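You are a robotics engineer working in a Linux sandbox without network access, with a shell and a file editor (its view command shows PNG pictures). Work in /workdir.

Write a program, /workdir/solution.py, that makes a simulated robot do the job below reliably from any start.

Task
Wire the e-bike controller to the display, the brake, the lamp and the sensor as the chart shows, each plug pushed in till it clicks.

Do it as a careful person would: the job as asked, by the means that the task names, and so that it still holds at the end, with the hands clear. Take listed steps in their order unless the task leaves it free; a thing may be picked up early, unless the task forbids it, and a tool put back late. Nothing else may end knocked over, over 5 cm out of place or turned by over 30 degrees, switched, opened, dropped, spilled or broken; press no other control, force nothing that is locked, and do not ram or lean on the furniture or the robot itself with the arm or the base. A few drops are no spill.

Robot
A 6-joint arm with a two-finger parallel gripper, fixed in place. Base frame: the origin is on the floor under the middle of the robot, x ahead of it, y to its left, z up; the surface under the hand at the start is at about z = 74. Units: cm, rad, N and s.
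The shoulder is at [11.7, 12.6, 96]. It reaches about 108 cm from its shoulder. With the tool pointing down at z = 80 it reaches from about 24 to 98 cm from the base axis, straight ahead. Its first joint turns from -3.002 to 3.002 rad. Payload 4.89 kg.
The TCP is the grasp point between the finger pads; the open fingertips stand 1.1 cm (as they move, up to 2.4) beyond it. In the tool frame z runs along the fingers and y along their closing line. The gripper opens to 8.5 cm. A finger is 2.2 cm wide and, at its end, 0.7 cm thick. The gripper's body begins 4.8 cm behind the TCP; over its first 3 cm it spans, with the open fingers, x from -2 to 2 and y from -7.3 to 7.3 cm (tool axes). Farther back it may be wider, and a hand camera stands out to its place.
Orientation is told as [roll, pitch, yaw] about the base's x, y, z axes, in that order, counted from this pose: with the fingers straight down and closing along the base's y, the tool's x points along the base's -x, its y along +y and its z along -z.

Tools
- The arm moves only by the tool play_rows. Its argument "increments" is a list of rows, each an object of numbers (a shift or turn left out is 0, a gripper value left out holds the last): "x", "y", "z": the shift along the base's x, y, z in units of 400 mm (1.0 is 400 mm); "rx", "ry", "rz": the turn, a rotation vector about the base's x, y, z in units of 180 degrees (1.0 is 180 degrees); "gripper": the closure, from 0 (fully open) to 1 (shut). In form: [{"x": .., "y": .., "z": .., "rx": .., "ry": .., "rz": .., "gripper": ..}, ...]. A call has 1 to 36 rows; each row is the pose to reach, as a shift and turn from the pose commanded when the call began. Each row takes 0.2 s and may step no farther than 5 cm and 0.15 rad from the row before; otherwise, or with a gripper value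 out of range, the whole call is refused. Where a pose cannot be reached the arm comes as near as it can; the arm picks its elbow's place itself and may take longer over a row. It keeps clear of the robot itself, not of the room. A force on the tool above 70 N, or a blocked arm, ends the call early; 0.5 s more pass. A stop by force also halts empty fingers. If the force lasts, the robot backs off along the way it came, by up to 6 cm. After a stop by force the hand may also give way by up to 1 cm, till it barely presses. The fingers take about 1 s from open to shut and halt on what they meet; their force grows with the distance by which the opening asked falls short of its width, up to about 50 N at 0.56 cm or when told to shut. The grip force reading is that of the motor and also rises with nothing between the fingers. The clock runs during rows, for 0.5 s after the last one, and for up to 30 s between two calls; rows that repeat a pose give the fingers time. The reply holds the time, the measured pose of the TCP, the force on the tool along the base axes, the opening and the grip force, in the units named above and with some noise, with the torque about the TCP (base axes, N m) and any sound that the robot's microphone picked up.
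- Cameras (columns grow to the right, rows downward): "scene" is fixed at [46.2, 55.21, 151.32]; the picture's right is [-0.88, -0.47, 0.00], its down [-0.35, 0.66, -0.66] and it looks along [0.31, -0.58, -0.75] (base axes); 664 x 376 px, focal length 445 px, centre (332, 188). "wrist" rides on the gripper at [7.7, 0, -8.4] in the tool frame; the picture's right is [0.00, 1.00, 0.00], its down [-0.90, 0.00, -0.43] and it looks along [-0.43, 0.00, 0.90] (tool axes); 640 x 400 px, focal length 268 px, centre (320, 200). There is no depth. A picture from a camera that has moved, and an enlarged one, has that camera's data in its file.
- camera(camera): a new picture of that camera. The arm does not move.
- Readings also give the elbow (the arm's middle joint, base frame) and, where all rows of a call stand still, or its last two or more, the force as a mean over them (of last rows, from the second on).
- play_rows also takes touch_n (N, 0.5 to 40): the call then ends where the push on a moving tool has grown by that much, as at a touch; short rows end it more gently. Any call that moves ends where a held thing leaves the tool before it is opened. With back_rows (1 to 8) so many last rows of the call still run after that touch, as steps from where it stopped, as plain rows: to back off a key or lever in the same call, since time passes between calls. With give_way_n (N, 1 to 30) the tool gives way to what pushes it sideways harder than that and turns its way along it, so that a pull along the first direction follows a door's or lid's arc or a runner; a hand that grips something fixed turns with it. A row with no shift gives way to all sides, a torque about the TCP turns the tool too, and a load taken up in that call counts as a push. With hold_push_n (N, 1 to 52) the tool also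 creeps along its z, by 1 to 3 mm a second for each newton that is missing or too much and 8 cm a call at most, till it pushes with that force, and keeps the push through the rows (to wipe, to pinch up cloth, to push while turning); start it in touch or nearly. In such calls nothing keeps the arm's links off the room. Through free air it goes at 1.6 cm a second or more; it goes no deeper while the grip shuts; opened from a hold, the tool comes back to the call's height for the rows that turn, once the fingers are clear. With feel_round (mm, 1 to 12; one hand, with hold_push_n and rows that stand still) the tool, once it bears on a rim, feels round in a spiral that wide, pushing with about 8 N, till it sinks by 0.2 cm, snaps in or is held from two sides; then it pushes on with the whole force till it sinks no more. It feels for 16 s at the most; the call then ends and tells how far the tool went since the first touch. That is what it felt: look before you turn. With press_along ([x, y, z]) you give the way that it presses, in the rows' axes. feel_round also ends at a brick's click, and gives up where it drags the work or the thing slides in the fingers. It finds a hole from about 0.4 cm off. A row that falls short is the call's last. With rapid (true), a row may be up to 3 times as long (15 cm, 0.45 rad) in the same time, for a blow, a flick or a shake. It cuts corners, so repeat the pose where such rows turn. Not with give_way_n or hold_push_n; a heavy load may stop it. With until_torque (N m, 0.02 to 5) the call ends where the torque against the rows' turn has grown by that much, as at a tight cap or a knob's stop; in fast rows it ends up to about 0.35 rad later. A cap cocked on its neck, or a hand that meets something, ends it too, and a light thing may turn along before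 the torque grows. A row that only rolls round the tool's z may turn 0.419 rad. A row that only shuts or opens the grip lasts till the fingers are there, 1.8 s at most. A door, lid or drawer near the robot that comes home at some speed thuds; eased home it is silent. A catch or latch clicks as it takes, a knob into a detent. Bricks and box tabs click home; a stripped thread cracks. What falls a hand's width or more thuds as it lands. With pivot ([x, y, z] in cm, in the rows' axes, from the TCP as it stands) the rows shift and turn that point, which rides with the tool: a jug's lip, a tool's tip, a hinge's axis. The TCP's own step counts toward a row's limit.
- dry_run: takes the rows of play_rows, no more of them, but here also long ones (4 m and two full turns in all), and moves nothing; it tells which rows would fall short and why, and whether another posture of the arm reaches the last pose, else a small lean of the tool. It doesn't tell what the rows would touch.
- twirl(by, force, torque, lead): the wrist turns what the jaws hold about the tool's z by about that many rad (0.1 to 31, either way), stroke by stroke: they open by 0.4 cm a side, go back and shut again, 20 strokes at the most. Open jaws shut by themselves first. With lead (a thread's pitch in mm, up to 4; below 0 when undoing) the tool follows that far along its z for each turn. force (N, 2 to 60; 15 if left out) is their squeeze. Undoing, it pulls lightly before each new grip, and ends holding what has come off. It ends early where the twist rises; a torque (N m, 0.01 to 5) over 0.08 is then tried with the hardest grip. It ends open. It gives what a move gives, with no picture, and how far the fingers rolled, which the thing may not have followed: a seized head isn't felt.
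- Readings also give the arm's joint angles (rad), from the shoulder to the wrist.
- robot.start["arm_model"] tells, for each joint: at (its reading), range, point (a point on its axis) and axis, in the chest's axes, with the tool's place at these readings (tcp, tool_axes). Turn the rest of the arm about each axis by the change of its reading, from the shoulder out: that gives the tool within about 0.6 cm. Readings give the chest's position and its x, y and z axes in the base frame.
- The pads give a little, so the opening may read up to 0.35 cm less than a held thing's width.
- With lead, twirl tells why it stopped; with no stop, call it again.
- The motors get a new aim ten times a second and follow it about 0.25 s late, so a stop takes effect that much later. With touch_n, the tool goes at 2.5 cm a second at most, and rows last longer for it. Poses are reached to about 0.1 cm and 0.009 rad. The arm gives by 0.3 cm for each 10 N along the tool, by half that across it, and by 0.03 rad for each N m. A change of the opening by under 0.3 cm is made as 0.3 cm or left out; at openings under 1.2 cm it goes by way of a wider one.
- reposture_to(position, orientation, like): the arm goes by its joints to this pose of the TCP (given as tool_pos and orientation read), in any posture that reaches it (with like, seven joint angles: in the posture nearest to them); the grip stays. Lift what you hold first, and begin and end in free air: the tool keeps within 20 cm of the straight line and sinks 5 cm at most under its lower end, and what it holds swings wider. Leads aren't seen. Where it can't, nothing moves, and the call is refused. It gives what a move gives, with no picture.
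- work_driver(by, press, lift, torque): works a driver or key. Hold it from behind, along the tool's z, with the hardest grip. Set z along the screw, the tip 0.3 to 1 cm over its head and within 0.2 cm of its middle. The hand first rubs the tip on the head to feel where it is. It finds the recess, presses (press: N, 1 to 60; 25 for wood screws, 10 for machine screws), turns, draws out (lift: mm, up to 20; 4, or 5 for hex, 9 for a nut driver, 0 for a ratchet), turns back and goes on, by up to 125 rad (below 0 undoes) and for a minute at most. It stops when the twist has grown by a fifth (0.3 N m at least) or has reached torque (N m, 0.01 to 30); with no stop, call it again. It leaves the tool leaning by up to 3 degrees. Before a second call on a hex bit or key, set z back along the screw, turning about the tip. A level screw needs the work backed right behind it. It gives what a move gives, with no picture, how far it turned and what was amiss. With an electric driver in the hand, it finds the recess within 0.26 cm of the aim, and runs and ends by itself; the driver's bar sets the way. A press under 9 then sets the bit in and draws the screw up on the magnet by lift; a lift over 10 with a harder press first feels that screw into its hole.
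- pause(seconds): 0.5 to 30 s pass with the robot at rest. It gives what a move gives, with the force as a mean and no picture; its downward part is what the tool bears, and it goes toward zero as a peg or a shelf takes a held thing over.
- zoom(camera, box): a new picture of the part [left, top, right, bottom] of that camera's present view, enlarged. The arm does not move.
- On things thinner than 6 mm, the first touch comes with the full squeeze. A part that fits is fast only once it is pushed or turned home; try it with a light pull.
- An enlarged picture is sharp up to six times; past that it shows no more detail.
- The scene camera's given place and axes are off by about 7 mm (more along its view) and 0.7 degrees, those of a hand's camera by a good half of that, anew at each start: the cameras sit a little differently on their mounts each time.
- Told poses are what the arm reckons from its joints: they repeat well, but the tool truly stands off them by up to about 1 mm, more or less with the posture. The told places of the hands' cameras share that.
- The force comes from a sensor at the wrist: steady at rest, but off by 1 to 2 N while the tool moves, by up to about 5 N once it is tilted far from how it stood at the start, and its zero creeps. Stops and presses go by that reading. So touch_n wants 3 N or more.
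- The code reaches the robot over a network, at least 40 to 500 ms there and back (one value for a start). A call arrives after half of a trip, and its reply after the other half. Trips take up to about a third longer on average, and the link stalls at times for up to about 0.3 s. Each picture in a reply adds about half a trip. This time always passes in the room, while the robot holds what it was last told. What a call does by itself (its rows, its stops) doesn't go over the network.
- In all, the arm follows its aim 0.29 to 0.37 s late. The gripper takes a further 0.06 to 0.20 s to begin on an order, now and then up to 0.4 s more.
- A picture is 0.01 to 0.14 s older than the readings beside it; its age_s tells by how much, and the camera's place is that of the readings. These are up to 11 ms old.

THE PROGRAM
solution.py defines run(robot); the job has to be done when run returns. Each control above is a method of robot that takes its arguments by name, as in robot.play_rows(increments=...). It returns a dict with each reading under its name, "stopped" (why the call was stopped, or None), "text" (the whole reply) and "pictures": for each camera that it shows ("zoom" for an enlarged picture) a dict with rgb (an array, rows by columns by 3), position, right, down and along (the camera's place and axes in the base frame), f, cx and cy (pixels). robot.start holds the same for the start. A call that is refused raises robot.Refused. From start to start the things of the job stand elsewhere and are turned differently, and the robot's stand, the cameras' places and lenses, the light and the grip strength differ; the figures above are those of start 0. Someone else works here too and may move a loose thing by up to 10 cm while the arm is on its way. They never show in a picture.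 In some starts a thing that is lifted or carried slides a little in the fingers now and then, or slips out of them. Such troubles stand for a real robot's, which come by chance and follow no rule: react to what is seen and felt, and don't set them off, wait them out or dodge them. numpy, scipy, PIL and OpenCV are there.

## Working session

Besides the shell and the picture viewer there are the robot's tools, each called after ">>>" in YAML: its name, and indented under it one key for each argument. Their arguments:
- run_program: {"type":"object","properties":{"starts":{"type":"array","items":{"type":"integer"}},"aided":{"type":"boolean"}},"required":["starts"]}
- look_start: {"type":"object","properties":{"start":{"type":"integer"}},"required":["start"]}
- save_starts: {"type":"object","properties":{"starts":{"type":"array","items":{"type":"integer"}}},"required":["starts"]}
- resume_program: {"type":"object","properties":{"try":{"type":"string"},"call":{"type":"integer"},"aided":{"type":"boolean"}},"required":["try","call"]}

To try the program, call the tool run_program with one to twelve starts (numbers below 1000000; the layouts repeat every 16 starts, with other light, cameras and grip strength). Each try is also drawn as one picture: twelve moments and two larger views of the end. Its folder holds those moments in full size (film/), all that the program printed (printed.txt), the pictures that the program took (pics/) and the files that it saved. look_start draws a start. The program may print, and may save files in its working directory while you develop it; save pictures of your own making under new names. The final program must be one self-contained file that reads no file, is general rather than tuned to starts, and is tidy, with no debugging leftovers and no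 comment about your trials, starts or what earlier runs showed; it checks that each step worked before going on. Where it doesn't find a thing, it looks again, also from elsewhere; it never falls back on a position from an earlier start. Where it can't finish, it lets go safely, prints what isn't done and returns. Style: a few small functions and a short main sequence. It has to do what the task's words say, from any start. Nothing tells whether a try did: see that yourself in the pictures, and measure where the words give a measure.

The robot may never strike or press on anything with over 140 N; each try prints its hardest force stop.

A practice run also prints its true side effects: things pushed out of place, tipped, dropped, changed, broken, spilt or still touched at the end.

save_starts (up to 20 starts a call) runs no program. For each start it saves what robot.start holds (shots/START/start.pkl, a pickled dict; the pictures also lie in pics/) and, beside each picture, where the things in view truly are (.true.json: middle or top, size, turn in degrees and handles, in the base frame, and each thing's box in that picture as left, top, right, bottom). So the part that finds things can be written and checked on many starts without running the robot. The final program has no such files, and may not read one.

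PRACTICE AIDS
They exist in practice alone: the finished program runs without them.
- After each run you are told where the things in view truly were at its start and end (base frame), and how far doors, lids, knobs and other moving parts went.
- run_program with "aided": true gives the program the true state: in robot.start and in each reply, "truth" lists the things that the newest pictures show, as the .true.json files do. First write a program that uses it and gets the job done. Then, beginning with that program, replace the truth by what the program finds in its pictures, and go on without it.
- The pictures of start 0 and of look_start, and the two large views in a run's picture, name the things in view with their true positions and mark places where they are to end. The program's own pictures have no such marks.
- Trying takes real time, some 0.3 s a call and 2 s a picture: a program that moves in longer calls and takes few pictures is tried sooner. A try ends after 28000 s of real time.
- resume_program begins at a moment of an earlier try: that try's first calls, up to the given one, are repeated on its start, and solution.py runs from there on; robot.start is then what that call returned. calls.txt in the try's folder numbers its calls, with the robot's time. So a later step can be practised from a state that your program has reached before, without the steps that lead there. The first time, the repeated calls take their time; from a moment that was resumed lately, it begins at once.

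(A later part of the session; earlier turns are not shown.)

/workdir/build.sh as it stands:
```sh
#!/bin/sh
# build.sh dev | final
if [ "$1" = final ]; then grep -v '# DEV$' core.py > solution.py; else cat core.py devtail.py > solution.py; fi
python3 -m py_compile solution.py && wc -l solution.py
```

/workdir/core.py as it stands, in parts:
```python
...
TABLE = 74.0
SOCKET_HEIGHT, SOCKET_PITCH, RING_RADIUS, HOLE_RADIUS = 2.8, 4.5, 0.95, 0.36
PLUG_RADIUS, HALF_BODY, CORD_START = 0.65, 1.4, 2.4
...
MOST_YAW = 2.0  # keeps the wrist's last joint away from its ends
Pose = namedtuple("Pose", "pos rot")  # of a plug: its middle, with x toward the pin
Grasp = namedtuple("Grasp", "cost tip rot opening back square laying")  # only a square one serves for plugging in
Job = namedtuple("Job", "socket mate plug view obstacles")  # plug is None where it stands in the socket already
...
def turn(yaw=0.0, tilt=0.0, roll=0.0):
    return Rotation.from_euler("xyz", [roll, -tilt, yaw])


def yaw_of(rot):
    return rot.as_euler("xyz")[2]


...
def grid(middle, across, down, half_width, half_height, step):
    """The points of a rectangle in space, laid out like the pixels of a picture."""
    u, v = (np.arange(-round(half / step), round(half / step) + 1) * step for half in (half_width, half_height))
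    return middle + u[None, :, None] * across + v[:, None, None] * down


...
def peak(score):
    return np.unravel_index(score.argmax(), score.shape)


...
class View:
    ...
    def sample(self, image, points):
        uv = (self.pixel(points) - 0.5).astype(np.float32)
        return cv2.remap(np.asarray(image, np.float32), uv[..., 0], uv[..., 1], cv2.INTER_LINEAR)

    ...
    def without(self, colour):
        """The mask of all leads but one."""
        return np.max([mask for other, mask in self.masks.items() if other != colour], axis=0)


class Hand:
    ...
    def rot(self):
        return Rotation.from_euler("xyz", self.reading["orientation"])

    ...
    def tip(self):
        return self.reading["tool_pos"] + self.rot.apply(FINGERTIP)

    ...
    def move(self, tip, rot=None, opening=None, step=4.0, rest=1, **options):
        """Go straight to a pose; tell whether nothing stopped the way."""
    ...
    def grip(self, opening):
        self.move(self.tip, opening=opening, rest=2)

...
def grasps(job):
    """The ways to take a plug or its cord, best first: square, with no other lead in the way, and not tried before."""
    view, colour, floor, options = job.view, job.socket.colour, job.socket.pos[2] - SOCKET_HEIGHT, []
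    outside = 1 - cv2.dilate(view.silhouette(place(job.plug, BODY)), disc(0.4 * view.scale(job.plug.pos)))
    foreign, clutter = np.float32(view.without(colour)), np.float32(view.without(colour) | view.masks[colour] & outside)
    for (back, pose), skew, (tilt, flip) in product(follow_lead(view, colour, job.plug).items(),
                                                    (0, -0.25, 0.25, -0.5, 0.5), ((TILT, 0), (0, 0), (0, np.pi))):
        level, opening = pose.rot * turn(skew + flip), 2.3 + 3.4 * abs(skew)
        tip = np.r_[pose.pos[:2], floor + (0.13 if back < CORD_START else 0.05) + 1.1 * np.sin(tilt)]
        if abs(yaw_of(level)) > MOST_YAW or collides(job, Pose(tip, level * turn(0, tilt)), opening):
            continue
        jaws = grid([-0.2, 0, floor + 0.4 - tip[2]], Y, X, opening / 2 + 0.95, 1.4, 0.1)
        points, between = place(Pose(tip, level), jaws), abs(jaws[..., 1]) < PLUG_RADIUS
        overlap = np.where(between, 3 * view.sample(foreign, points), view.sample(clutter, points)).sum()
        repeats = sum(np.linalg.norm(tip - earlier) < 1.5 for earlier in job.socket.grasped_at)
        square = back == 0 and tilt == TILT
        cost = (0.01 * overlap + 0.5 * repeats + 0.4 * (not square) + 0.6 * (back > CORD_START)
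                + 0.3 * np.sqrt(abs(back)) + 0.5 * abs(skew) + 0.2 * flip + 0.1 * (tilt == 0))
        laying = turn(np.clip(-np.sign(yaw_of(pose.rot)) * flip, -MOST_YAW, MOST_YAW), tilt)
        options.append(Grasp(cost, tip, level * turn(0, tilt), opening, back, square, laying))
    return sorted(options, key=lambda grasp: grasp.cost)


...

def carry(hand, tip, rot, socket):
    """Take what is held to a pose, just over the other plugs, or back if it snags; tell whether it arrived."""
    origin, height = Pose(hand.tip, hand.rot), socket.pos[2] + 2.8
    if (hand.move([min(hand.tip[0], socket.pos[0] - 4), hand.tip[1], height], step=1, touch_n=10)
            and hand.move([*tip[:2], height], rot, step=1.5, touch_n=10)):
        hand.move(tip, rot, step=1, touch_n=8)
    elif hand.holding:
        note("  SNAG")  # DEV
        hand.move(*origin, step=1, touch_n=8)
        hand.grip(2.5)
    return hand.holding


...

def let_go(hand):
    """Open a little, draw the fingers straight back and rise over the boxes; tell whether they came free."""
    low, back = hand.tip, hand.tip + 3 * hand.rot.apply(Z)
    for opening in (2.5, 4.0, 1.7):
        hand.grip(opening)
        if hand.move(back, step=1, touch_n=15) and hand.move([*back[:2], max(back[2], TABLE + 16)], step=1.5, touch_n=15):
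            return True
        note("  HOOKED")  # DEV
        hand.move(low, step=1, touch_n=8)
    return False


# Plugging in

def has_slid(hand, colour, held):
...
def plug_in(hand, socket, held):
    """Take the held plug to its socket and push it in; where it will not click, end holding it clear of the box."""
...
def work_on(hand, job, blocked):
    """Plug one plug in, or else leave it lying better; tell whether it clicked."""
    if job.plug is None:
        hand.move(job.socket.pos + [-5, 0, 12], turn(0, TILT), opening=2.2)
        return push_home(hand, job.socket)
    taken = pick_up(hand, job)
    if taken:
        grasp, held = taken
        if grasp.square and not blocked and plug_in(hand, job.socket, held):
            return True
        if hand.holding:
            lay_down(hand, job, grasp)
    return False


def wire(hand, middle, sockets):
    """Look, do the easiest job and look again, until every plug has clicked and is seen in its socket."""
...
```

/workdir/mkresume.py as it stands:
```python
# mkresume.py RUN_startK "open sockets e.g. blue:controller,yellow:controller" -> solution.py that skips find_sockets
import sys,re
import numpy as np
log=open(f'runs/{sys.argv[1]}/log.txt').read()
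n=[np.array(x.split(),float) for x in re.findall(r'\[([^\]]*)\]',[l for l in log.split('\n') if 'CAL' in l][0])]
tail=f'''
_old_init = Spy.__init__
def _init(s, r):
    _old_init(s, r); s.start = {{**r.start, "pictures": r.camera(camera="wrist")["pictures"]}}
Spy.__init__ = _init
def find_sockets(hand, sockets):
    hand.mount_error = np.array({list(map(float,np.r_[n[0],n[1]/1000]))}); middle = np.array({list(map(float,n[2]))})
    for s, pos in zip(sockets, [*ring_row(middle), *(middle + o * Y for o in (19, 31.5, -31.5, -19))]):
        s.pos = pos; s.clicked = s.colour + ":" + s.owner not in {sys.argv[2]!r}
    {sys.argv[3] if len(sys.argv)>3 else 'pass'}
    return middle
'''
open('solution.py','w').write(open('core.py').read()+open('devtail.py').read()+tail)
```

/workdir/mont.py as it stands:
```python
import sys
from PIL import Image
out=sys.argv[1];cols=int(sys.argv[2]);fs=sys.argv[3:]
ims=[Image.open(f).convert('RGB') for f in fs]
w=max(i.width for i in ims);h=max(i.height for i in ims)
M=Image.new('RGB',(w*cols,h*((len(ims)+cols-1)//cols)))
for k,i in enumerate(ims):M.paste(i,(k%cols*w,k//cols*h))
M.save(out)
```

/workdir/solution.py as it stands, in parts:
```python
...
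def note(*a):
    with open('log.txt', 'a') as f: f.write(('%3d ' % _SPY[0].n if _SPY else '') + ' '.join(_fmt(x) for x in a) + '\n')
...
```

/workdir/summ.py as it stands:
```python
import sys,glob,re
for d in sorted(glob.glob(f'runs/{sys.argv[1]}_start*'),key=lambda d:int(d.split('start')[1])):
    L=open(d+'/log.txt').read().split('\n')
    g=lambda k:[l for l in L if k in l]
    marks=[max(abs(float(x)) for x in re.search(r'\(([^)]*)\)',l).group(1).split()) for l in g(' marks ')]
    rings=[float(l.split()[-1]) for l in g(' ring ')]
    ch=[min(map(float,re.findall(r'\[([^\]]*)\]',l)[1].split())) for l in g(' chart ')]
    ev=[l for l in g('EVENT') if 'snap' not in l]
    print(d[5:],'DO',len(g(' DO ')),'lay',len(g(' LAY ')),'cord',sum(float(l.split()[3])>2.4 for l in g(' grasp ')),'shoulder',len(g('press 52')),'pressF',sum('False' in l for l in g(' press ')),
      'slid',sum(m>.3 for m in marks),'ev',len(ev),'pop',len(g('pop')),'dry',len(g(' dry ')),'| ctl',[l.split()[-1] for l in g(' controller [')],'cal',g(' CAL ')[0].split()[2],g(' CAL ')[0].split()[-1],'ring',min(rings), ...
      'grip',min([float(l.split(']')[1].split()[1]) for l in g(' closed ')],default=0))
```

>>> resume_program:
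  try: "024_start28"
  call: 243
  aided: true

```text
start 28: the program crashed; ended at 435 s after 1 calls; force stops 0; side effects: none; picture: runs/025_start28/film.png
truly, at the start (base frame, cm): green lead middle [73.3, 1.3, 74.3]; green plug middle [86.6, -11.4, 74.6], turned -75.0 degrees; green plug middle [78.8, 18.9, 74.6], turned -75.0 degrees; red lead middle [78.3, 10.9, 74.3]; red plug middle [80.8, -1.1, 74.6], turned -112.0 degrees; red plug middle [88.4, 17.8, 74.6], turned -112.0 degrees; blue lead middle [80.0, -29.3, 74.3]; blue plug middle [91.0, -24.8, 74.6], turned -126.0 degrees; blue plug middle [80.3, -41.5, 74.7], turned -123.0 degrees; yellow lead middle [79.7, -35.8, 74.4]; yellow plug middle [88.1, -19.6, 74.6], turned -86.0 degrees; yellow plug middle [90.7, -50.7, 74.6], turned -87.0 degrees
truly, at the end (base frame, cm): green lead middle [79.7, 3.8, 75.0]; green plug middle [90.0, -10.8, 76.8], turned -90.0 degrees; green plug middle [90.0, 18.5, 76.7], turned -90.0 degrees; red lead middle [81.7, -0.2, 75.5]; red plug middle [90.0, -6.3, 76.8], turned -90.0 degrees; red plug middle [90.0, 6.0, 76.8], turned -90.0 degrees; blue lead middle [83.7, -24.2, 74.9]; blue plug middle [90.8, -22.6, 74.6], turned -154.0 degrees; blue plug middle [90.0, -32.0, 76.8], turned -90.0 degrees; yellow lead middle [81.2, -30.0, 75.2]; yellow plug middle [90.0, -15.2, 76.8], turned -90.0 degrees; yellow plug middle [90.0, -44.5, 76.8], turned -90.0 degrees; wiring chart middle [122.5, -13.3, 87.3], turned -93.0 degrees
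Traceback (most recent call last):
  File "solution.py", line 652, in run
    wire(hand, find_sockets(hand, sockets), sockets)
    ~~~~^^^^^^^^^^^^^^^^^^^^^^^^^^^^^^^^^^^^^^^^^^^^
  File "solution.py", line 630, in wire
    jobs = survey(hand, middle, sockets, misses)
  File "solution.py", line 392, in survey
    for side in (1, -1) if hand.tip[1] > middle[1] else (-1, 1):
                           ^^^^^^^^
  File "solution.py", line 137, in tip
    return self.reading["tool_pos"] + self.rot.apply(FINGERTIP)
           ~~~~~~~~~~~~^^^^^^^^^^^^
KeyError: 'tool_pos'
```

```bash
cd /workdir && sed -i 's|s.start = r.camera(camera="wrist")|s.start = {{**r.start, "pictures": r.camera(camera="wrist")["pictures"]}}|' mkresume.py && python3 mkresume.py 024_start28 blue:controller && python3 -m py_compile solution.py && tail -12 solution.py | cut -c1-160
```

```text
    return 'TRUE', np.array(t['centre']), int((t['yaw'] + 270) % 360 - 180), t['tilt']

_old_init = Spy.__init__
def _init(s, r):
    _old_init(s, r); s.start = {**r.start, "pictures": r.camera(camera="wrist")["pictures"]}
Spy.__init__ = _init
def find_sockets(hand, sockets):
    hand.mount_error = np.array([0.34, 0.2, -0.39, 0.00846, -0.00455, -0.0033]); middle = np.array([91.47, -12.94, 76.8])
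    for s, pos in zip(sockets, [*ring_row(middle), *(middle + o * Y for o in (19, 31.5, -31.5, -19))]):
        s.pos = pos; s.clicked = s.colour + ":" + s.owner not in 'blue:controller'
    pass
    return middle
```

>>> resume_program:
  try: "024_start28"
  call: 243
  aided: true

```text
start 28: the program ran to its end; ended at 581 s after 80 calls; force stops 0; side effects: none; picture: runs/026_start28/film.png
truly, at the start (base frame, cm): green lead middle [73.3, 1.3, 74.3]; green plug middle [86.6, -11.4, 74.6], turned -75.0 degrees; green plug middle [78.8, 18.9, 74.6], turned -75.0 degrees; red lead middle [78.3, 10.9, 74.3]; red plug middle [80.8, -1.1, 74.6], turned -112.0 degrees; red plug middle [88.4, 17.8, 74.6], turned -112.0 degrees; blue lead middle [80.0, -29.3, 74.3]; blue plug middle [91.0, -24.8, 74.6], turned -126.0 degrees; blue plug middle [80.3, -41.5, 74.7], turned -123.0 degrees; yellow lead middle [79.7, -35.8, 74.4]; yellow plug middle [88.1, -19.6, 74.6], turned -86.0 degrees; yellow plug middle [90.7, -50.7, 74.6], turned -87.0 degrees
truly, at the end (base frame, cm): green lead middle [79.7, 3.8, 75.0]; green plug middle [90.0, -10.8, 76.8], turned -90.0 degrees; green plug middle [90.0, 18.5, 76.7], turned -90.0 degrees; red lead middle [81.7, -0.2, 75.5]; red plug middle [90.0, -6.3, 76.8], turned -90.0 degrees; red plug middle [90.0, 6.0, 76.8], turned -90.0 degrees; blue lead middle [83.0, -23.5, 75.7]; blue plug middle [89.9, -19.7, 76.9], turned 104.0 degrees; blue plug middle [90.0, -32.0, 76.8], turned -91.0 degrees; yellow lead middle [81.7, -29.2, 75.3]; yellow plug middle [90.0, -15.2, 76.8], turned -90.0 degrees; yellow plug middle [90.0, -44.5, 76.8], turned -90.0 degrees
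All eight plugs have clicked and stand in their sockets.
```

```bash
cd /workdir && ./build.sh dev; grep -v 'filled' runs/026_start28/log.txt | cut -c1-200; ls runs/026_start28/pics runs/026_start28/film; python3 mont.py /tmp/m.png 3 runs/026_start28/pics/*zoom.png
```

```text
693 solution.py
  2   spot blue [91.37 -32.24 74.65] 0.00 1.96 (TRUE [-1.37 0.24 2.15] 0 91)
  2   spot blue [91.07 -22.64 74.65] -60.00 1.89 (TRUE [-0.27 0.04 -0.05] -64 90)
  2 JOBS ((blue c 3.25 False))
  2 DO blue controller 1 [-0.40 -2.95 -2.15] 437.30
  4   grasp 1.92 9.40 [84.39 -17.48 74.53] [-0.00 -0.45 1.33] 2.30 0.28
  7   closed [-0.00 0.01 0.01] 0.26 44.70 (0.40 -0.20 1.00)
  7   LAY 76.47 -23.19 0.00
 15   spot blue [91.37 -31.94 74.65] 0.00 1.85 (TRUE [-1.37 0.04 2.25] -3 88)
 17   spot blue [90.92 -31.34 74.65] 0.00 1.84 (TRUE [-0.92 -0.56 2.25] -3 88)
 19   spot blue [90.92 -32.54 74.65] 0.00 1.66 (TRUE [-0.92 0.64 2.25] -3 88)
 19   spot blue [81.77 -22.94 74.65] -30.00 1.11 (TRUE [-0.77 0.34 1.75] -116 13)
 19   spot blue [79.52 -21.89 74.65] 157.50 1.07 (TRUE [1.48 -0.71 1.75] -116 13)
 19 JOBS ((blue c 2.93 False))
 19 DO blue controller 2 [-9.70 -3.25 -2.15] 480.40
 23   refine [82.30 -23.33 74.65] -32.80 0.05 (TRUE [-0.77 0.34 1.75] -116 13)
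 24   grasp 3.23 1.60 [80.96 -22.46 74.61] [0.00 -0.45 -0.00] 2.30 -0.57
 27   closed [-0.01 -0.06 0.19] 0.26 44.80 (-1.50 -1.70 5.30)
 27   LAY 81.87 -19.69 0.00
 35   spot blue [91.37 -31.94 74.65] 0.00 1.81 (TRUE [-1.37 0.04 2.15] -2 90)
 35   spot blue [86.57 -20.09 74.65] 0.00 1.62 (TRUE [-0.97 -0.11 0.45] -118 68)
 35 JOBS ((blue c 2.58 False))
 35 DO blue controller 3 [-4.90 -0.40 -2.15] 513.60
 39   refine [85.54 -20.11 74.65] 9.14 0.08 (TRUE [-0.97 -0.11 0.45] -118 68)
 40   grasp 0.00 0 [85.54 -20.11 74.61] [0.00 -0.45 0.00] 2.30 0.16
 43   closed [-0.04 0.05 -0.05] 1.29 44.90 (0.80 -0.20 0.80)
 47   marks blue (2.76 -0.07) (TRUE [-0.03 -0.02 0.45] -121 68) 1.29
 53   press 22.60 False [-1.23 0.03 -0.02] 29.50 [0.91 -0.11 0.09] (TRUE [89.20 -19.70 77.30] -120 67)
 54     eased (-4.60 -0.40 0.90)
 60   press 22.35 False [-0.91 -0.03 0.12] 25.10 [0.74 0.08 -0.39] (TRUE [89.60 -19.80 77.60] -120 68)
 61     eased (-4.10 -0.50 0.40)
 70     EVENT snap  (86.67 -19.70 78.04) (-21.10 -1.10 -3.40)
 71   press 52 True [-0.56 -0.01 -0.13] 30.10 [0.98 0.04 0.61] (TRUE [89.90 -19.70 77.00] -157 84)
 72     eased (-4.90 -0.30 -0.50)
runs/026_start28/film:
00_430s.png
01_454s.png
02_454s.png
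03_480s.png
04_480s.png
05_512s.png
06_512s.png
07_540s.png
08_540s.png
09_568s.png
10_568s.png
11_581s.png

runs/026_start28/pics:
285_wrist.json
285_wrist.png
287_zoom.json
287_zoom.png
301_zoom.json
301_zoom.png
303_zoom.json
303_zoom.png
306_zoom.json
306_zoom.png
310_zoom.json
310_zoom.png
323_zoom.json
323_zoom.png
327_zoom.json
327_zoom.png
335_zoom.json
335_zoom.png
367_zoom.json
367_zoom.png
369_zoom.json
369_zoom.png
```

View /tmp/m.png

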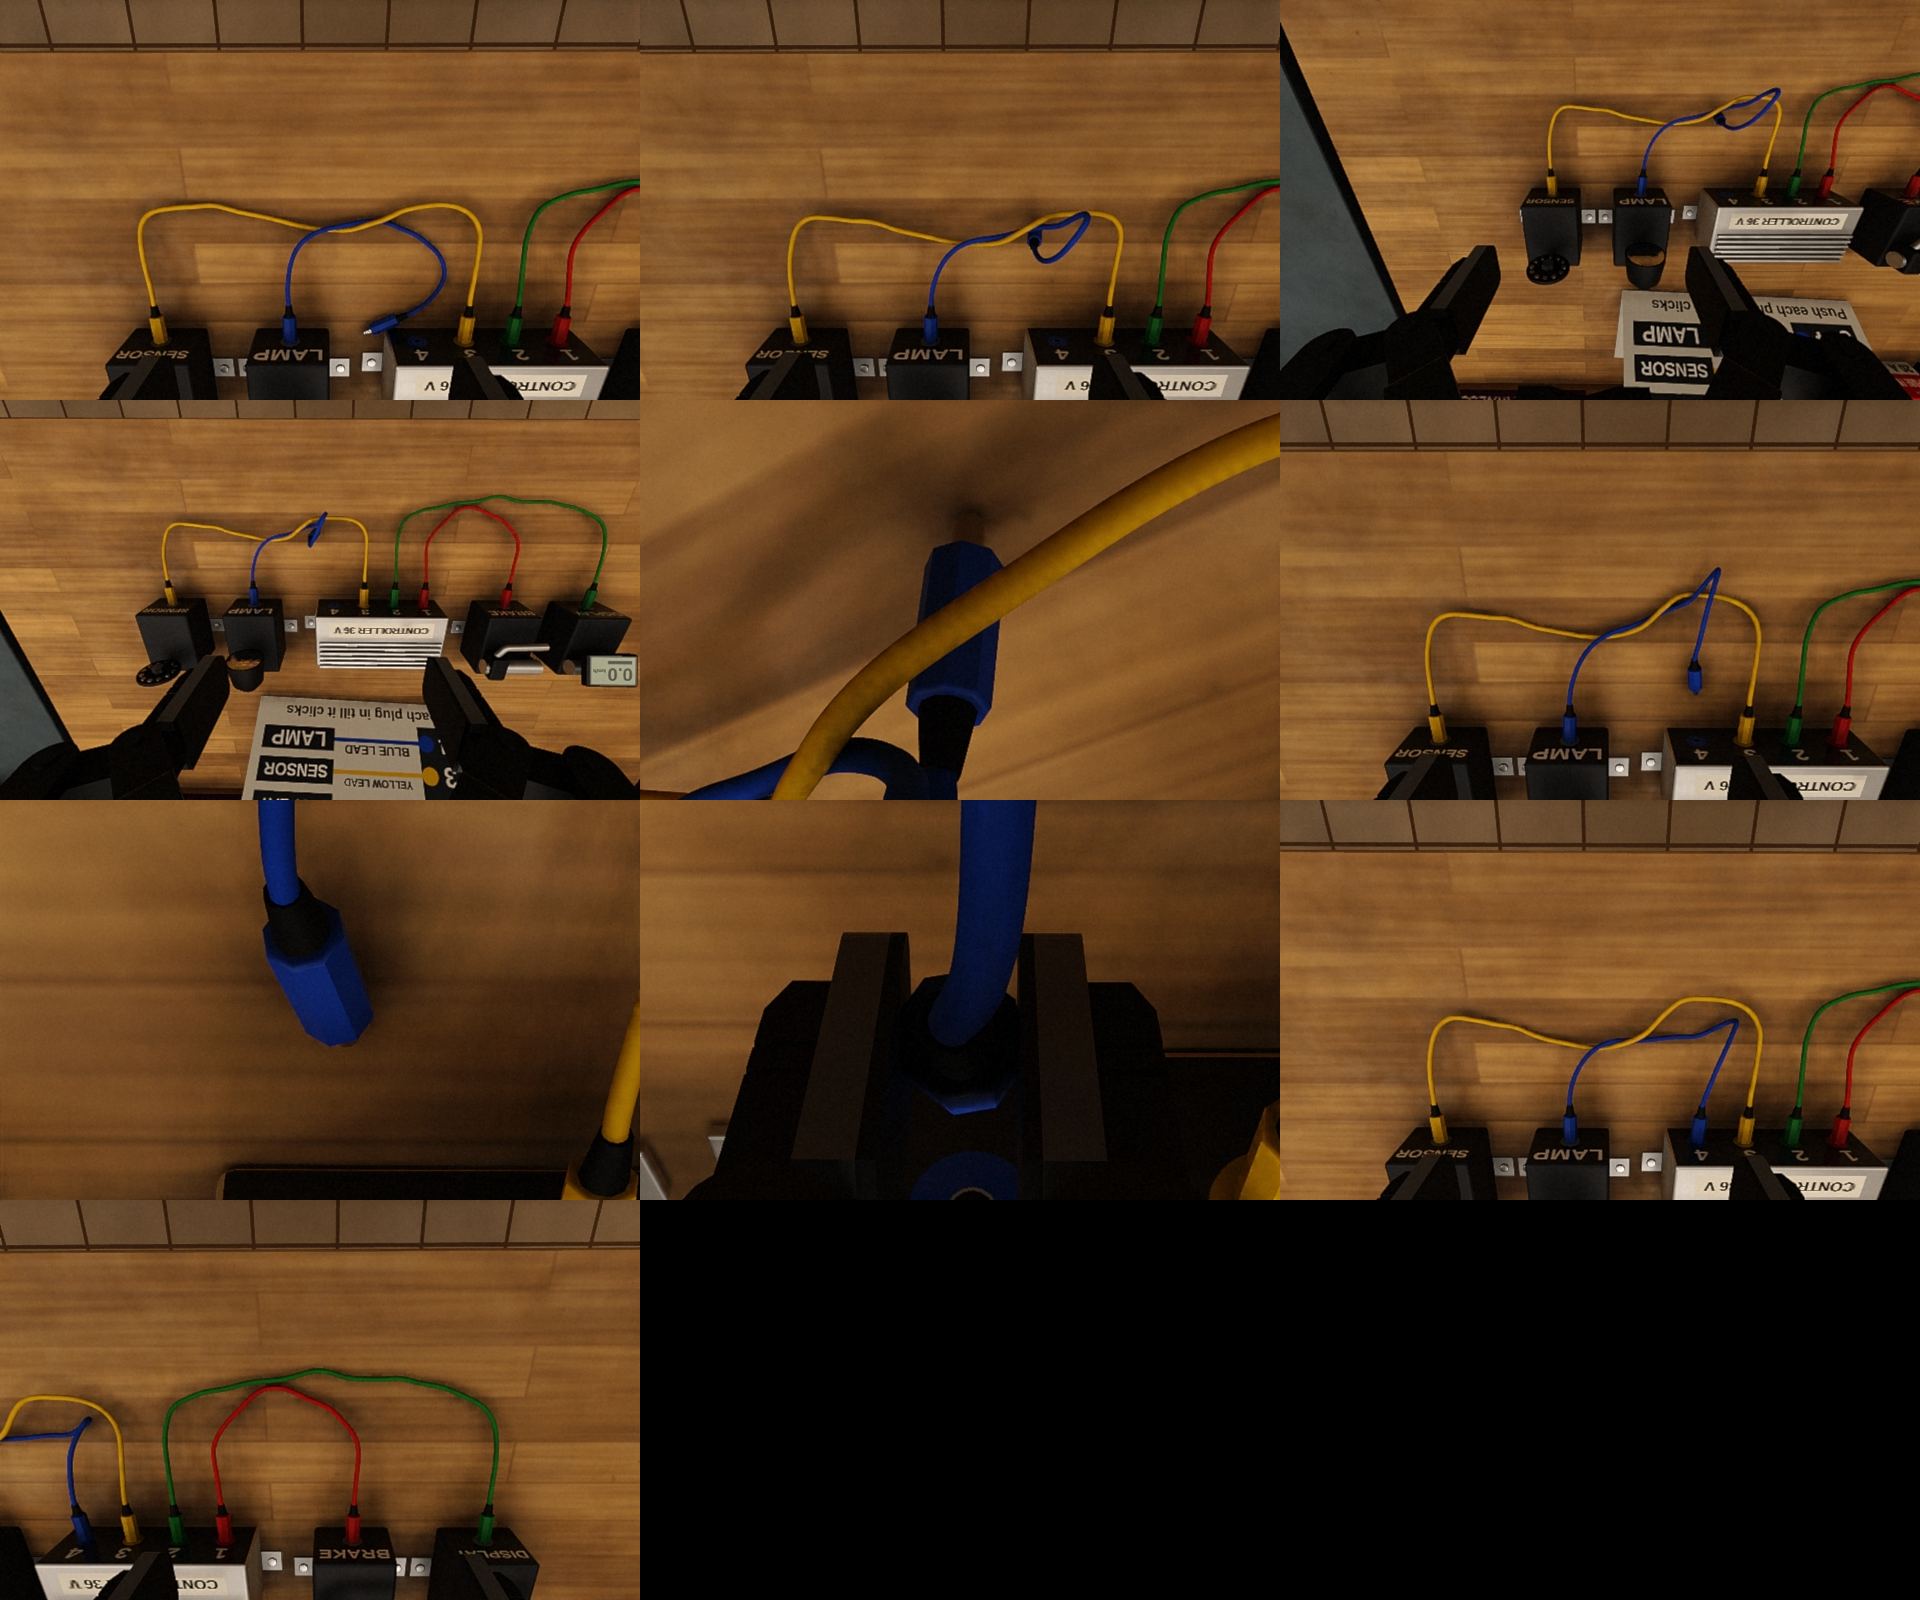

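```bash
cd /workdir && for s in 44 35; do echo == $s; grep -v 'spot\|eased\|filled\|JOBS\|ring\|snap' runs/024_start$s/log.txt | cut -c1-150 | awk '/ DO /{blk=""; } {blk=blk"\n"$0; if ($0 ~ / LAY /) print blk}'; done
```

```text
== 44

177 DO yellow controller 1 [-2.05 -3.25 -2.15] 312.10
181   refine [89.17 -18.70 74.71] -17.81 0.02 (TRUE [-0.28 -0.05 -0.11] -18 90)
182   grasp 1.42 0 [89.17 -18.70 74.67] [0.00 -0.45 -0.25] 3.15
185   closed [0.01 0.03 -0.02] 1.28 42.40 (0.10 0.80 1.90)
189   marks yellow (0.52 -0.03) (TRUE [-0.09 0.05 0.07] 0 84) 1.28
189   LAY 82.53 -15.30 0.00

197 DO blue controller 1 [-0.25 -3.25 -2.15] 353.60
199   grasp 1.98 5.40 [88.43 -18.54 74.59] [-0.00 -0.45 0.28] 2.30
202   closed [-0.03 0.02 0.01] 0.33 42.90 (0.30 1.10 1.00)
202   LAY 82.53 -19.80 0.00

210 DO blue controller 2 [-9.25 -2.35 -2.15] 393.30
214   refine [82.06 -22.10 74.71] -51.11 0.06 (TRUE [-0.18 0.05 0.09] -54 82)
215   grasp 0.00 0 [82.06 -22.10 74.67] [-0.00 -0.45 -0.00] 2.30
218   closed [0.03 0.01 0.05] 1.28 42.80 (0.00 1.20 1.30)
222   marks blue (0.74 0.01) (TRUE [-0.03 -0.01 0.11] -3 82) 1.28
222   LAY 82.53 -19.80 0.00

268 DO yellow device 1 [-0.25 -6.23 -2.15] 500.00
272   refine [90.95 -50.59 74.71] -17.76 0.03 (TRUE [-0.28 0.30 -0.01] -18 90)
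273   grasp 0.72 1.60 [89.42 -50.10 74.67] [0.00 -0.45 -0.00] 2.30
276   closed [0.00 0.01 0.27] 0.53 39.60 (0.00 2.70 5.40)
276   LAY 82.53 -44.57 0.00

309 DO yellow controller 2 [-5.50 5.90 -2.15] 578.40
311   grasp 2.18 6.40 [80.72 -12.95 74.59] [-0.00 -0.45 -0.00] 2.30
314   closed [-0.02 0.05 -0.03] 0.29 42.80 (1.20 1.30 1.00)
314   LAY 82.53 -14.30 0.00
== 35

167 DO red controller 1 [-6.85 0.40 -2.15] 285.90
171   refine [84.48 9.07 74.66] 29.75 0.02 (TRUE [-0.17 -0.03 0.04] 30 90)
172   grasp 0.00 0 [84.48 9.07 74.62] [-0.00 -0.45 0.00] 2.30
175   closed [-0.00 0.04 -0.03] 1.28 44.30 (0.20 0.20 -0.90)
175   LAY 82.52 9.48 0.00

183 DO red controller 2 [-9.10 -0.95 -2.15] 320.10
187   refine [82.22 7.72 74.66] 21.26 0.04 (TRUE [-0.22 -0.08 -0.06] 21 90)
188   grasp 2.12 3.40 [79.03 6.55 74.54] [0.00 -0.45 -0.07] 2.30
191   closed [-0.03 0.01 0.05] 0.52 45.10 (0.00 0.50 0.20)
191   LAY 81.02 9.23 0.00

225 DO green controller 1 [-11.65 2.80 -2.15] 405.20
227   grasp 2.53 7.40 [72.54 6.74 74.54] [0.00 -0.45 0.28] 2.30
230   closed [0.02 0.01 0.03] 0.28 44.40 (0.10 0.30 -0.90)
230   LAY 82.52 4.23 0.00
```

```bash
cd /workdir && python3 - <<'EOF'
s=open('/workdir/core.py').read()
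def rep(a,b):
    global s
    assert s.count(a)==1,(s.count(a),a)
    s=s.replace(a,b)
rep('"cost tip rot opening back square laying")','"cost tip rot opening back heading square")')
rep('''        laying = turn(np.clip(-np.sign(yaw_of(pose.rot)) * flip, -MOST_YAW, MOST_YAW), tilt)
        options.append(Grasp(cost, tip, level * turn(0, tilt), opening, back, square, laying))''',
'''        options.append(Grasp(cost, tip, level * turn(0, tilt), opening, back, yaw_of(pose.rot), square))''')
a=s.index('def carry('); b=s.index('def let_go(')
s=s[:a]+'''def carry(hand, tip, rot, socket, lift=5.6):
    """Take what is held to a pose, just over the other plugs, or back if it snags; tell whether it arrived."""
    origin, height = Pose(hand.tip, hand.rot), socket.pos[2] - SOCKET_HEIGHT + lift
    if (hand.move([min(hand.tip[0], socket.pos[0] - 4), hand.tip[1], height], step=1, touch_n=10)
            and hand.move([*tip[:2], height], rot, step=1.5, touch_n=10)):
        hand.move(tip, rot, step=1, touch_n=8)
    elif hand.holding:
        note("  SNAG")  # DEV
        hand.move(*origin, step=1, touch_n=8)
        hand.grip(2.5)
    return hand.holding


def draw_out(hand, job, grasp):
    """Draw a plug into the open by its cord, low down: lifted, it would dangle and twist the cord."""
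    x, y, z = grasp.tip - 4 * X - 4 * turn(grasp.heading).apply(X)
    note("  DRAW", x, y)  # DEV
    carry(hand, [max(x, job.socket.pos[0] - 18), y, z], grasp.rot, job.socket, lift=1.5)


def lay_down(hand, job, grasp):
    """Put the plug on a free patch before its socket, pointing at the boxes."""
    points = grid(job.socket.pos + [-10.5, 0, PLUG_RADIUS - SOCKET_HEIGHT], Y, X, 12, 9, 0.25)
    others = job.view.sample(job.view.without(job.socket.colour), points)
    ahead, aside, _ = np.moveaxis(points - job.socket.pos, -1, 0)
    cost = 30 * cv2.blur(others, (19, 31)) + 0.05 * abs(aside) + 0.02 * abs(ahead + 9)
    cost += 0.5 * (np.linalg.norm(points - job.plug.pos, axis=-1) < 2)
    cost[(abs(ahead + 10.5) > 4) | (abs(aside) > 7)] = np.inf
    x, y, _ = points[peak(-cost)]
    yaw = np.clip(np.pi * round((yaw_of(grasp.rot) - grasp.heading) / np.pi), -MOST_YAW, MOST_YAW)
    note("  LAY", x, y, yaw)  # DEV
    carry(hand, [x - grasp.back, y, grasp.tip[2] + 0.05], turn(yaw - yaw_of(grasp.rot)) * grasp.rot, job.socket)


'''+s[b:]
rep('''    if taken:
        grasp, held = taken
        if grasp.square and not blocked and plug_in(hand, job.socket, held):
            return True
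        if hand.holding:
            lay_down(hand, job, grasp)
    return False
''','''    if taken:
        grasp, held = taken
        if grasp.back > CORD_START:
            draw_out(hand, job, grasp)
        elif grasp.square and not blocked and plug_in(hand, job.socket, held):
            return True
        elif hand.holding:
            lay_down(hand, job, grasp)
    return False
''')
open('/workdir/core.py','w').write(s)
EOF
sed -i "s/'lay',len(g(' LAY '))/'lay',len(g(' LAY ')),'snag',len(g('SNAG'))+len(g('HOOKED'))/; s/m>.3 for/m>.4 for/" summ.py
python3 mkresume.py 024_start28 blue:controller && python3 -m py_compile solution.py
```

```text
(no output)
```

>>> resume_program:
  try: "024_start28"
  call: 243
  aided: true

```text
start 28: the program ran to its end; ended at 504 s after 26 calls; force stops 0; side effects: none; picture: runs/027_start28/film.png
truly, at the start (base frame, cm): green lead middle [73.3, 1.3, 74.3]; green plug middle [86.6, -11.4, 74.6], turned -75.0 degrees; green plug middle [78.8, 18.9, 74.6], turned -75.0 degrees; red lead middle [78.3, 10.9, 74.3]; red plug middle [80.8, -1.1, 74.6], turned -112.0 degrees; red plug middle [88.4, 17.8, 74.6], turned -112.0 degrees; blue lead middle [80.0, -29.3, 74.3]; blue plug middle [91.0, -24.8, 74.6], turned -126.0 degrees; blue plug middle [80.3, -41.5, 74.7], turned -123.0 degrees; yellow lead middle [79.7, -35.8, 74.4]; yellow plug middle [88.1, -19.6, 74.6], turned -86.0 degrees; yellow plug middle [90.7, -50.7, 74.6], turned -87.0 degrees
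truly, at the end (base frame, cm): green lead middle [79.7, 3.8, 75.0]; green plug middle [90.0, -10.8, 76.8], turned -90.0 degrees; green plug middle [90.0, 18.5, 76.7], turned -90.0 degrees; red lead middle [81.7, -0.2, 75.5]; red plug middle [90.0, -6.3, 76.8], turned -90.0 degrees; red plug middle [90.0, 6.0, 76.8], turned -90.0 degrees; blue lead middle [78.5, -25.3, 75.0]; blue plug middle [81.7, -20.4, 74.7], turned -118.0 degrees; blue plug middle [90.0, -32.0, 76.8], turned -90.0 degrees; yellow lead middle [80.2, -28.0, 75.2]; yellow plug middle [89.9, -15.3, 76.9], turned -88.0 degrees; yellow plug middle [90.0, -44.4, 76.8], turned -93.0 degrees
Stopped: a cord hangs on the fingers. Not plugged in: blue lead at its controller
```

```bash
cd /workdir && grep -v 'filled' runs/027_start28/log.txt | cut -c1-250; python3 mont.py /tmp/m.png 3 runs/027_start28/film/*.png; python3 -c "
from PIL import Image; print(Image.open('/tmp/m.png').size)"
```

```text
  2   spot blue [91.37 -32.24 74.65] 0.00 1.96 (TRUE [-1.37 0.24 2.15] 0 91)
  2   spot blue [91.07 -22.64 74.65] -60.00 1.89 (TRUE [-0.27 0.04 -0.05] -64 90)
  2 JOBS ((blue c 3.25 False))
  2 DO blue controller 1 [-0.40 -2.95 -2.15] 437.30
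  4   grasp 1.92 9.40 [84.39 -17.48 74.53] [-0.00 -0.45 1.33] 2.30 0.28
  7   closed [-0.02 -0.01 -0.03] 0.26 44.70 (0.40 -0.80 0.90)
  7   DRAW 76.55 -18.60
 13     EVENT None stopped in row 5: the force on the tool changed by as much as was asked; the commanded pose now lies on the ro (74.66 -19.20 83.92) (11.30 0.20 -3.90)
 13   HOOKED
 17     EVENT None stopped in row 5: the force on the tool changed by as much as was asked; the commanded pose now lies on the ro (74.96 -19.13 84.29) (10.50 -0.80 -3.90)
 17   HOOKED
 21     EVENT None stopped in row 5: the force on the tool changed by as much as was asked; the commanded pose now lies on the ro (74.88 -19.12 84.72) (8.40 0.30 -3.30)
 21   HOOKED
(1920, 1600)
```

View /workdir/runs/027_start28/film.png

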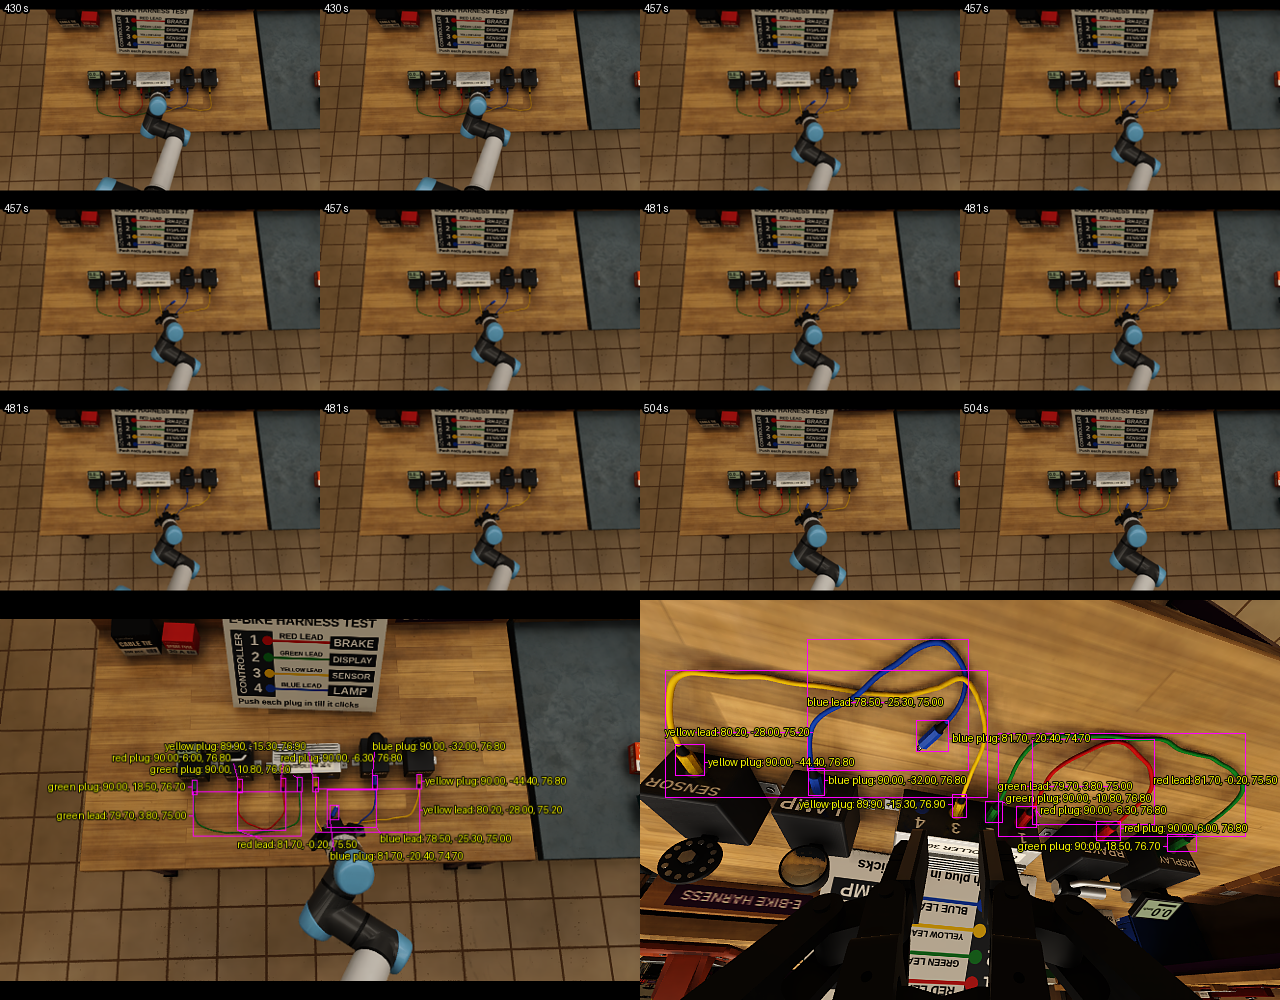

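```bash
cd /workdir && python3 - <<'EOF'
s=open('/workdir/core.py').read()
def rep(a,b):
    global s
    assert s.count(a)==1,(s.count(a),a)
    s=s.replace(a,b)
a=s.index('def let_go('); b=s.index('# Plugging in')
s=s[:a]+'''def let_go(hand):
    """Open a little, draw the fingers straight back and rise over the boxes; tell whether they came free."""
    hand.grip(2.5)
    hand.move(hand.tip + 3 * hand.rot.apply(Z), step=1, touch_n=6)
    for _ in range(6):
        if hand.move([*hand.tip[:2], max(hand.tip[2], TABLE + 16)], step=1.5, touch_n=6):
            return True
        note("  HOOKED")  # DEV
        pull = np.array(hand.reading["wrist_force"])  # of a taut cord, which drops off once it is given slack
        hand.move(hand.tip + 3 * pull / max(np.linalg.norm(pull), 3), step=1, touch_n=6)
    return False


'''+s[b:]
rep("grasp.tip - 4 * X - 4 * turn(grasp.heading).apply(X)","grasp.tip - 4 * X - 4 * turn(grasp.heading).apply(X)")
rep("height], step=1, touch_n=10)","height], step=1, touch_n=8)")
rep("height], rot, step=1.5, touch_n=10)","height], rot, step=1.5, touch_n=8)")
open('/workdir/core.py','w').write(s)
EOF
python3 mkresume.py 024_start28 blue:controller && python3 -m py_compile solution.py
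```

```text
(no output)
```

>>> resume_program:
  try: "024_start28"
  call: 243
  aided: true

```text
start 28: the program ran to its end; ended at 556 s after 57 calls; force stops 0; side effects: none; picture: runs/028_start28/film.png
truly, at the start (base frame, cm): green lead middle [73.3, 1.3, 74.3]; green plug middle [86.6, -11.4, 74.6], turned -75.0 degrees; green plug middle [78.8, 18.9, 74.6], turned -75.0 degrees; red lead middle [78.3, 10.9, 74.3]; red plug middle [80.8, -1.1, 74.6], turned -112.0 degrees; red plug middle [88.4, 17.8, 74.6], turned -112.0 degrees; blue lead middle [80.0, -29.3, 74.3]; blue plug middle [91.0, -24.8, 74.6], turned -126.0 degrees; blue plug middle [80.3, -41.5, 74.7], turned -123.0 degrees; yellow lead middle [79.7, -35.8, 74.4]; yellow plug middle [88.1, -19.6, 74.6], turned -86.0 degrees; yellow plug middle [90.7, -50.7, 74.6], turned -87.0 degrees
truly, at the end (base frame, cm): green lead middle [79.7, 3.8, 75.0]; green plug middle [90.0, -10.8, 76.8], turned -90.0 degrees; green plug middle [90.0, 18.5, 76.7], turned -90.0 degrees; red lead middle [81.7, -0.2, 75.5]; red plug middle [90.0, -6.3, 76.8], turned -90.0 degrees; red plug middle [90.0, 6.0, 76.8], turned -90.0 degrees; blue lead middle [82.2, -24.4, 75.4]; blue plug middle [90.0, -19.7, 76.8], turned -91.0 degrees; blue plug middle [90.0, -32.0, 76.8], turned -91.0 degrees; yellow lead middle [80.9, -29.0, 75.1]; yellow plug middle [90.0, -15.2, 76.7], turned -91.0 degrees; yellow plug middle [90.0, -44.5, 76.8], turned -90.0 degrees
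All eight plugs have clicked and stand in their sockets.
```

```bash
cd /workdir && grep -v 'filled' runs/028_start28/log.txt | cut -c1-250
```

```text
  2   spot blue [91.37 -32.24 74.65] 0.00 1.94 (TRUE [-1.37 0.24 2.15] 0 91)
  2   spot blue [91.07 -22.64 74.65] -60.00 1.89 (TRUE [-0.27 0.04 -0.05] -64 90)
  2 JOBS ((blue c 3.25 False))
  2 DO blue controller 1 [-0.40 -2.95 -2.15] 437.30
  4   grasp 1.93 9.40 [84.41 -17.49 74.53] [-0.00 -0.45 1.33] 2.30 0.28
  7   closed [0.01 0.00 0.05] 0.26 44.70 (0.90 -0.90 1.90)
  7   DRAW 76.56 -18.61
  9     EVENT None stopped in row 7: the force on the tool changed by as much as was asked; the commanded pose now lies on the ro (76.49 -18.77 77.70) (1.10 -0.40 0.90)
  9   SNAG
 16   spot blue [91.52 -32.24 74.65] 0.00 1.89 (TRUE [-1.52 0.24 2.15] 0 91)
 16   spot blue [88.52 -24.74 74.65] -82.50 1.88 (TRUE [-0.02 0.04 0.05] -83 90)
 16 JOBS ((blue c 4.75 False))
 16 DO blue controller 2 [-2.95 -5.05 -2.15] 473.30
 18   grasp 2.49 9.40 [84.23 -17.43 74.53] [0.00 -0.45 1.26] 2.30 -0.18
 21   closed [0.04 -0.02 0.04] 0.26 45.20 (0.10 -0.30 1.10)
 21   DRAW 76.29 -16.72
 23     EVENT None stopped in row 6: the force on the tool changed by as much as was asked; the commanded pose now lies on the ro (76.52 -16.70 77.71) (2.10 -1.30 0.40)
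 23   SNAG
 30   spot blue [91.37 -31.94 74.65] 0.00 1.81 (TRUE [-1.37 0.04 2.15] -3 91)
 30   spot blue [84.62 -25.94 74.65] -105.00 1.79 (TRUE [-0.02 -0.26 0.05] -104 90)
 30 JOBS ((blue c 3.80 False))
 30 DO blue controller 3 [-6.85 -6.25 -2.15] 509.00
 34   refine [84.61 -26.07 74.65] -103.59 0.04 (TRUE [-0.02 -0.26 0.05] -104 90)
 35   grasp 0.12 0 [84.61 -26.07 74.61] [-0.00 -0.45 0.25] 3.15 -1.56
 38   closed [-0.03 0.01 0.00] 1.29 44.40 (-0.10 -0.50 0.90)
 42   marks blue (0.18 0.15) (TRUE [0.27 -0.01 0.04] -1 90) 1.29
 47     EVENT snap  (88.65 -19.70 78.91) (-8.30 -0.30 -1.40)
 48   press 22.55 True [-0.68 -0.01 -0.05] 12.50 [0.38 0.08 0.14] (TRUE [90.00 -19.70 76.80] -1 90)
 49     eased (-4.30 -0.50 -0.50)
```

```bash
cd /workdir && python3 - <<'EOF'
s=open('/workdir/core.py').read()
def rep(a,b):
    global s
    assert s.count(a)==1,(s.count(a),a)
    s=s.replace(a,b)
rep("def carry(hand, tip, rot, socket, lift=5.6):","def carry(hand, tip, rot, socket):")
rep("socket.pos[2] - SOCKET_HEIGHT + lift","socket.pos[2] + 2.8")
a=s.index('def draw_out('); b=s.index('def lay_down(')
s=s[:a]+'''def draw_out(hand, job, grasp):
    """Draw a plug into the open by its cord, low down: lifted, it would dangle and twist the cord."""
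    x, y, z = grasp.tip + Z - 4.5 * X - 4.5 * turn(grasp.heading).apply(X)
    note("  DRAW", x, y)  # DEV
    hand.move(grasp.tip + Z, step=0.5, touch_n=6)
    hand.move([max(x, job.socket.pos[0] - 19), y, z], step=0.5, touch_n=6)
    hand.move(0.75 * hand.tip + 0.25 * grasp.tip, step=0.5, touch_n=6)  # part way back, to leave no cord taut


'''+s[b:]
open('/workdir/core.py','w').write(s)
EOF
./build.sh dev
```

```text
703 solution.py
```

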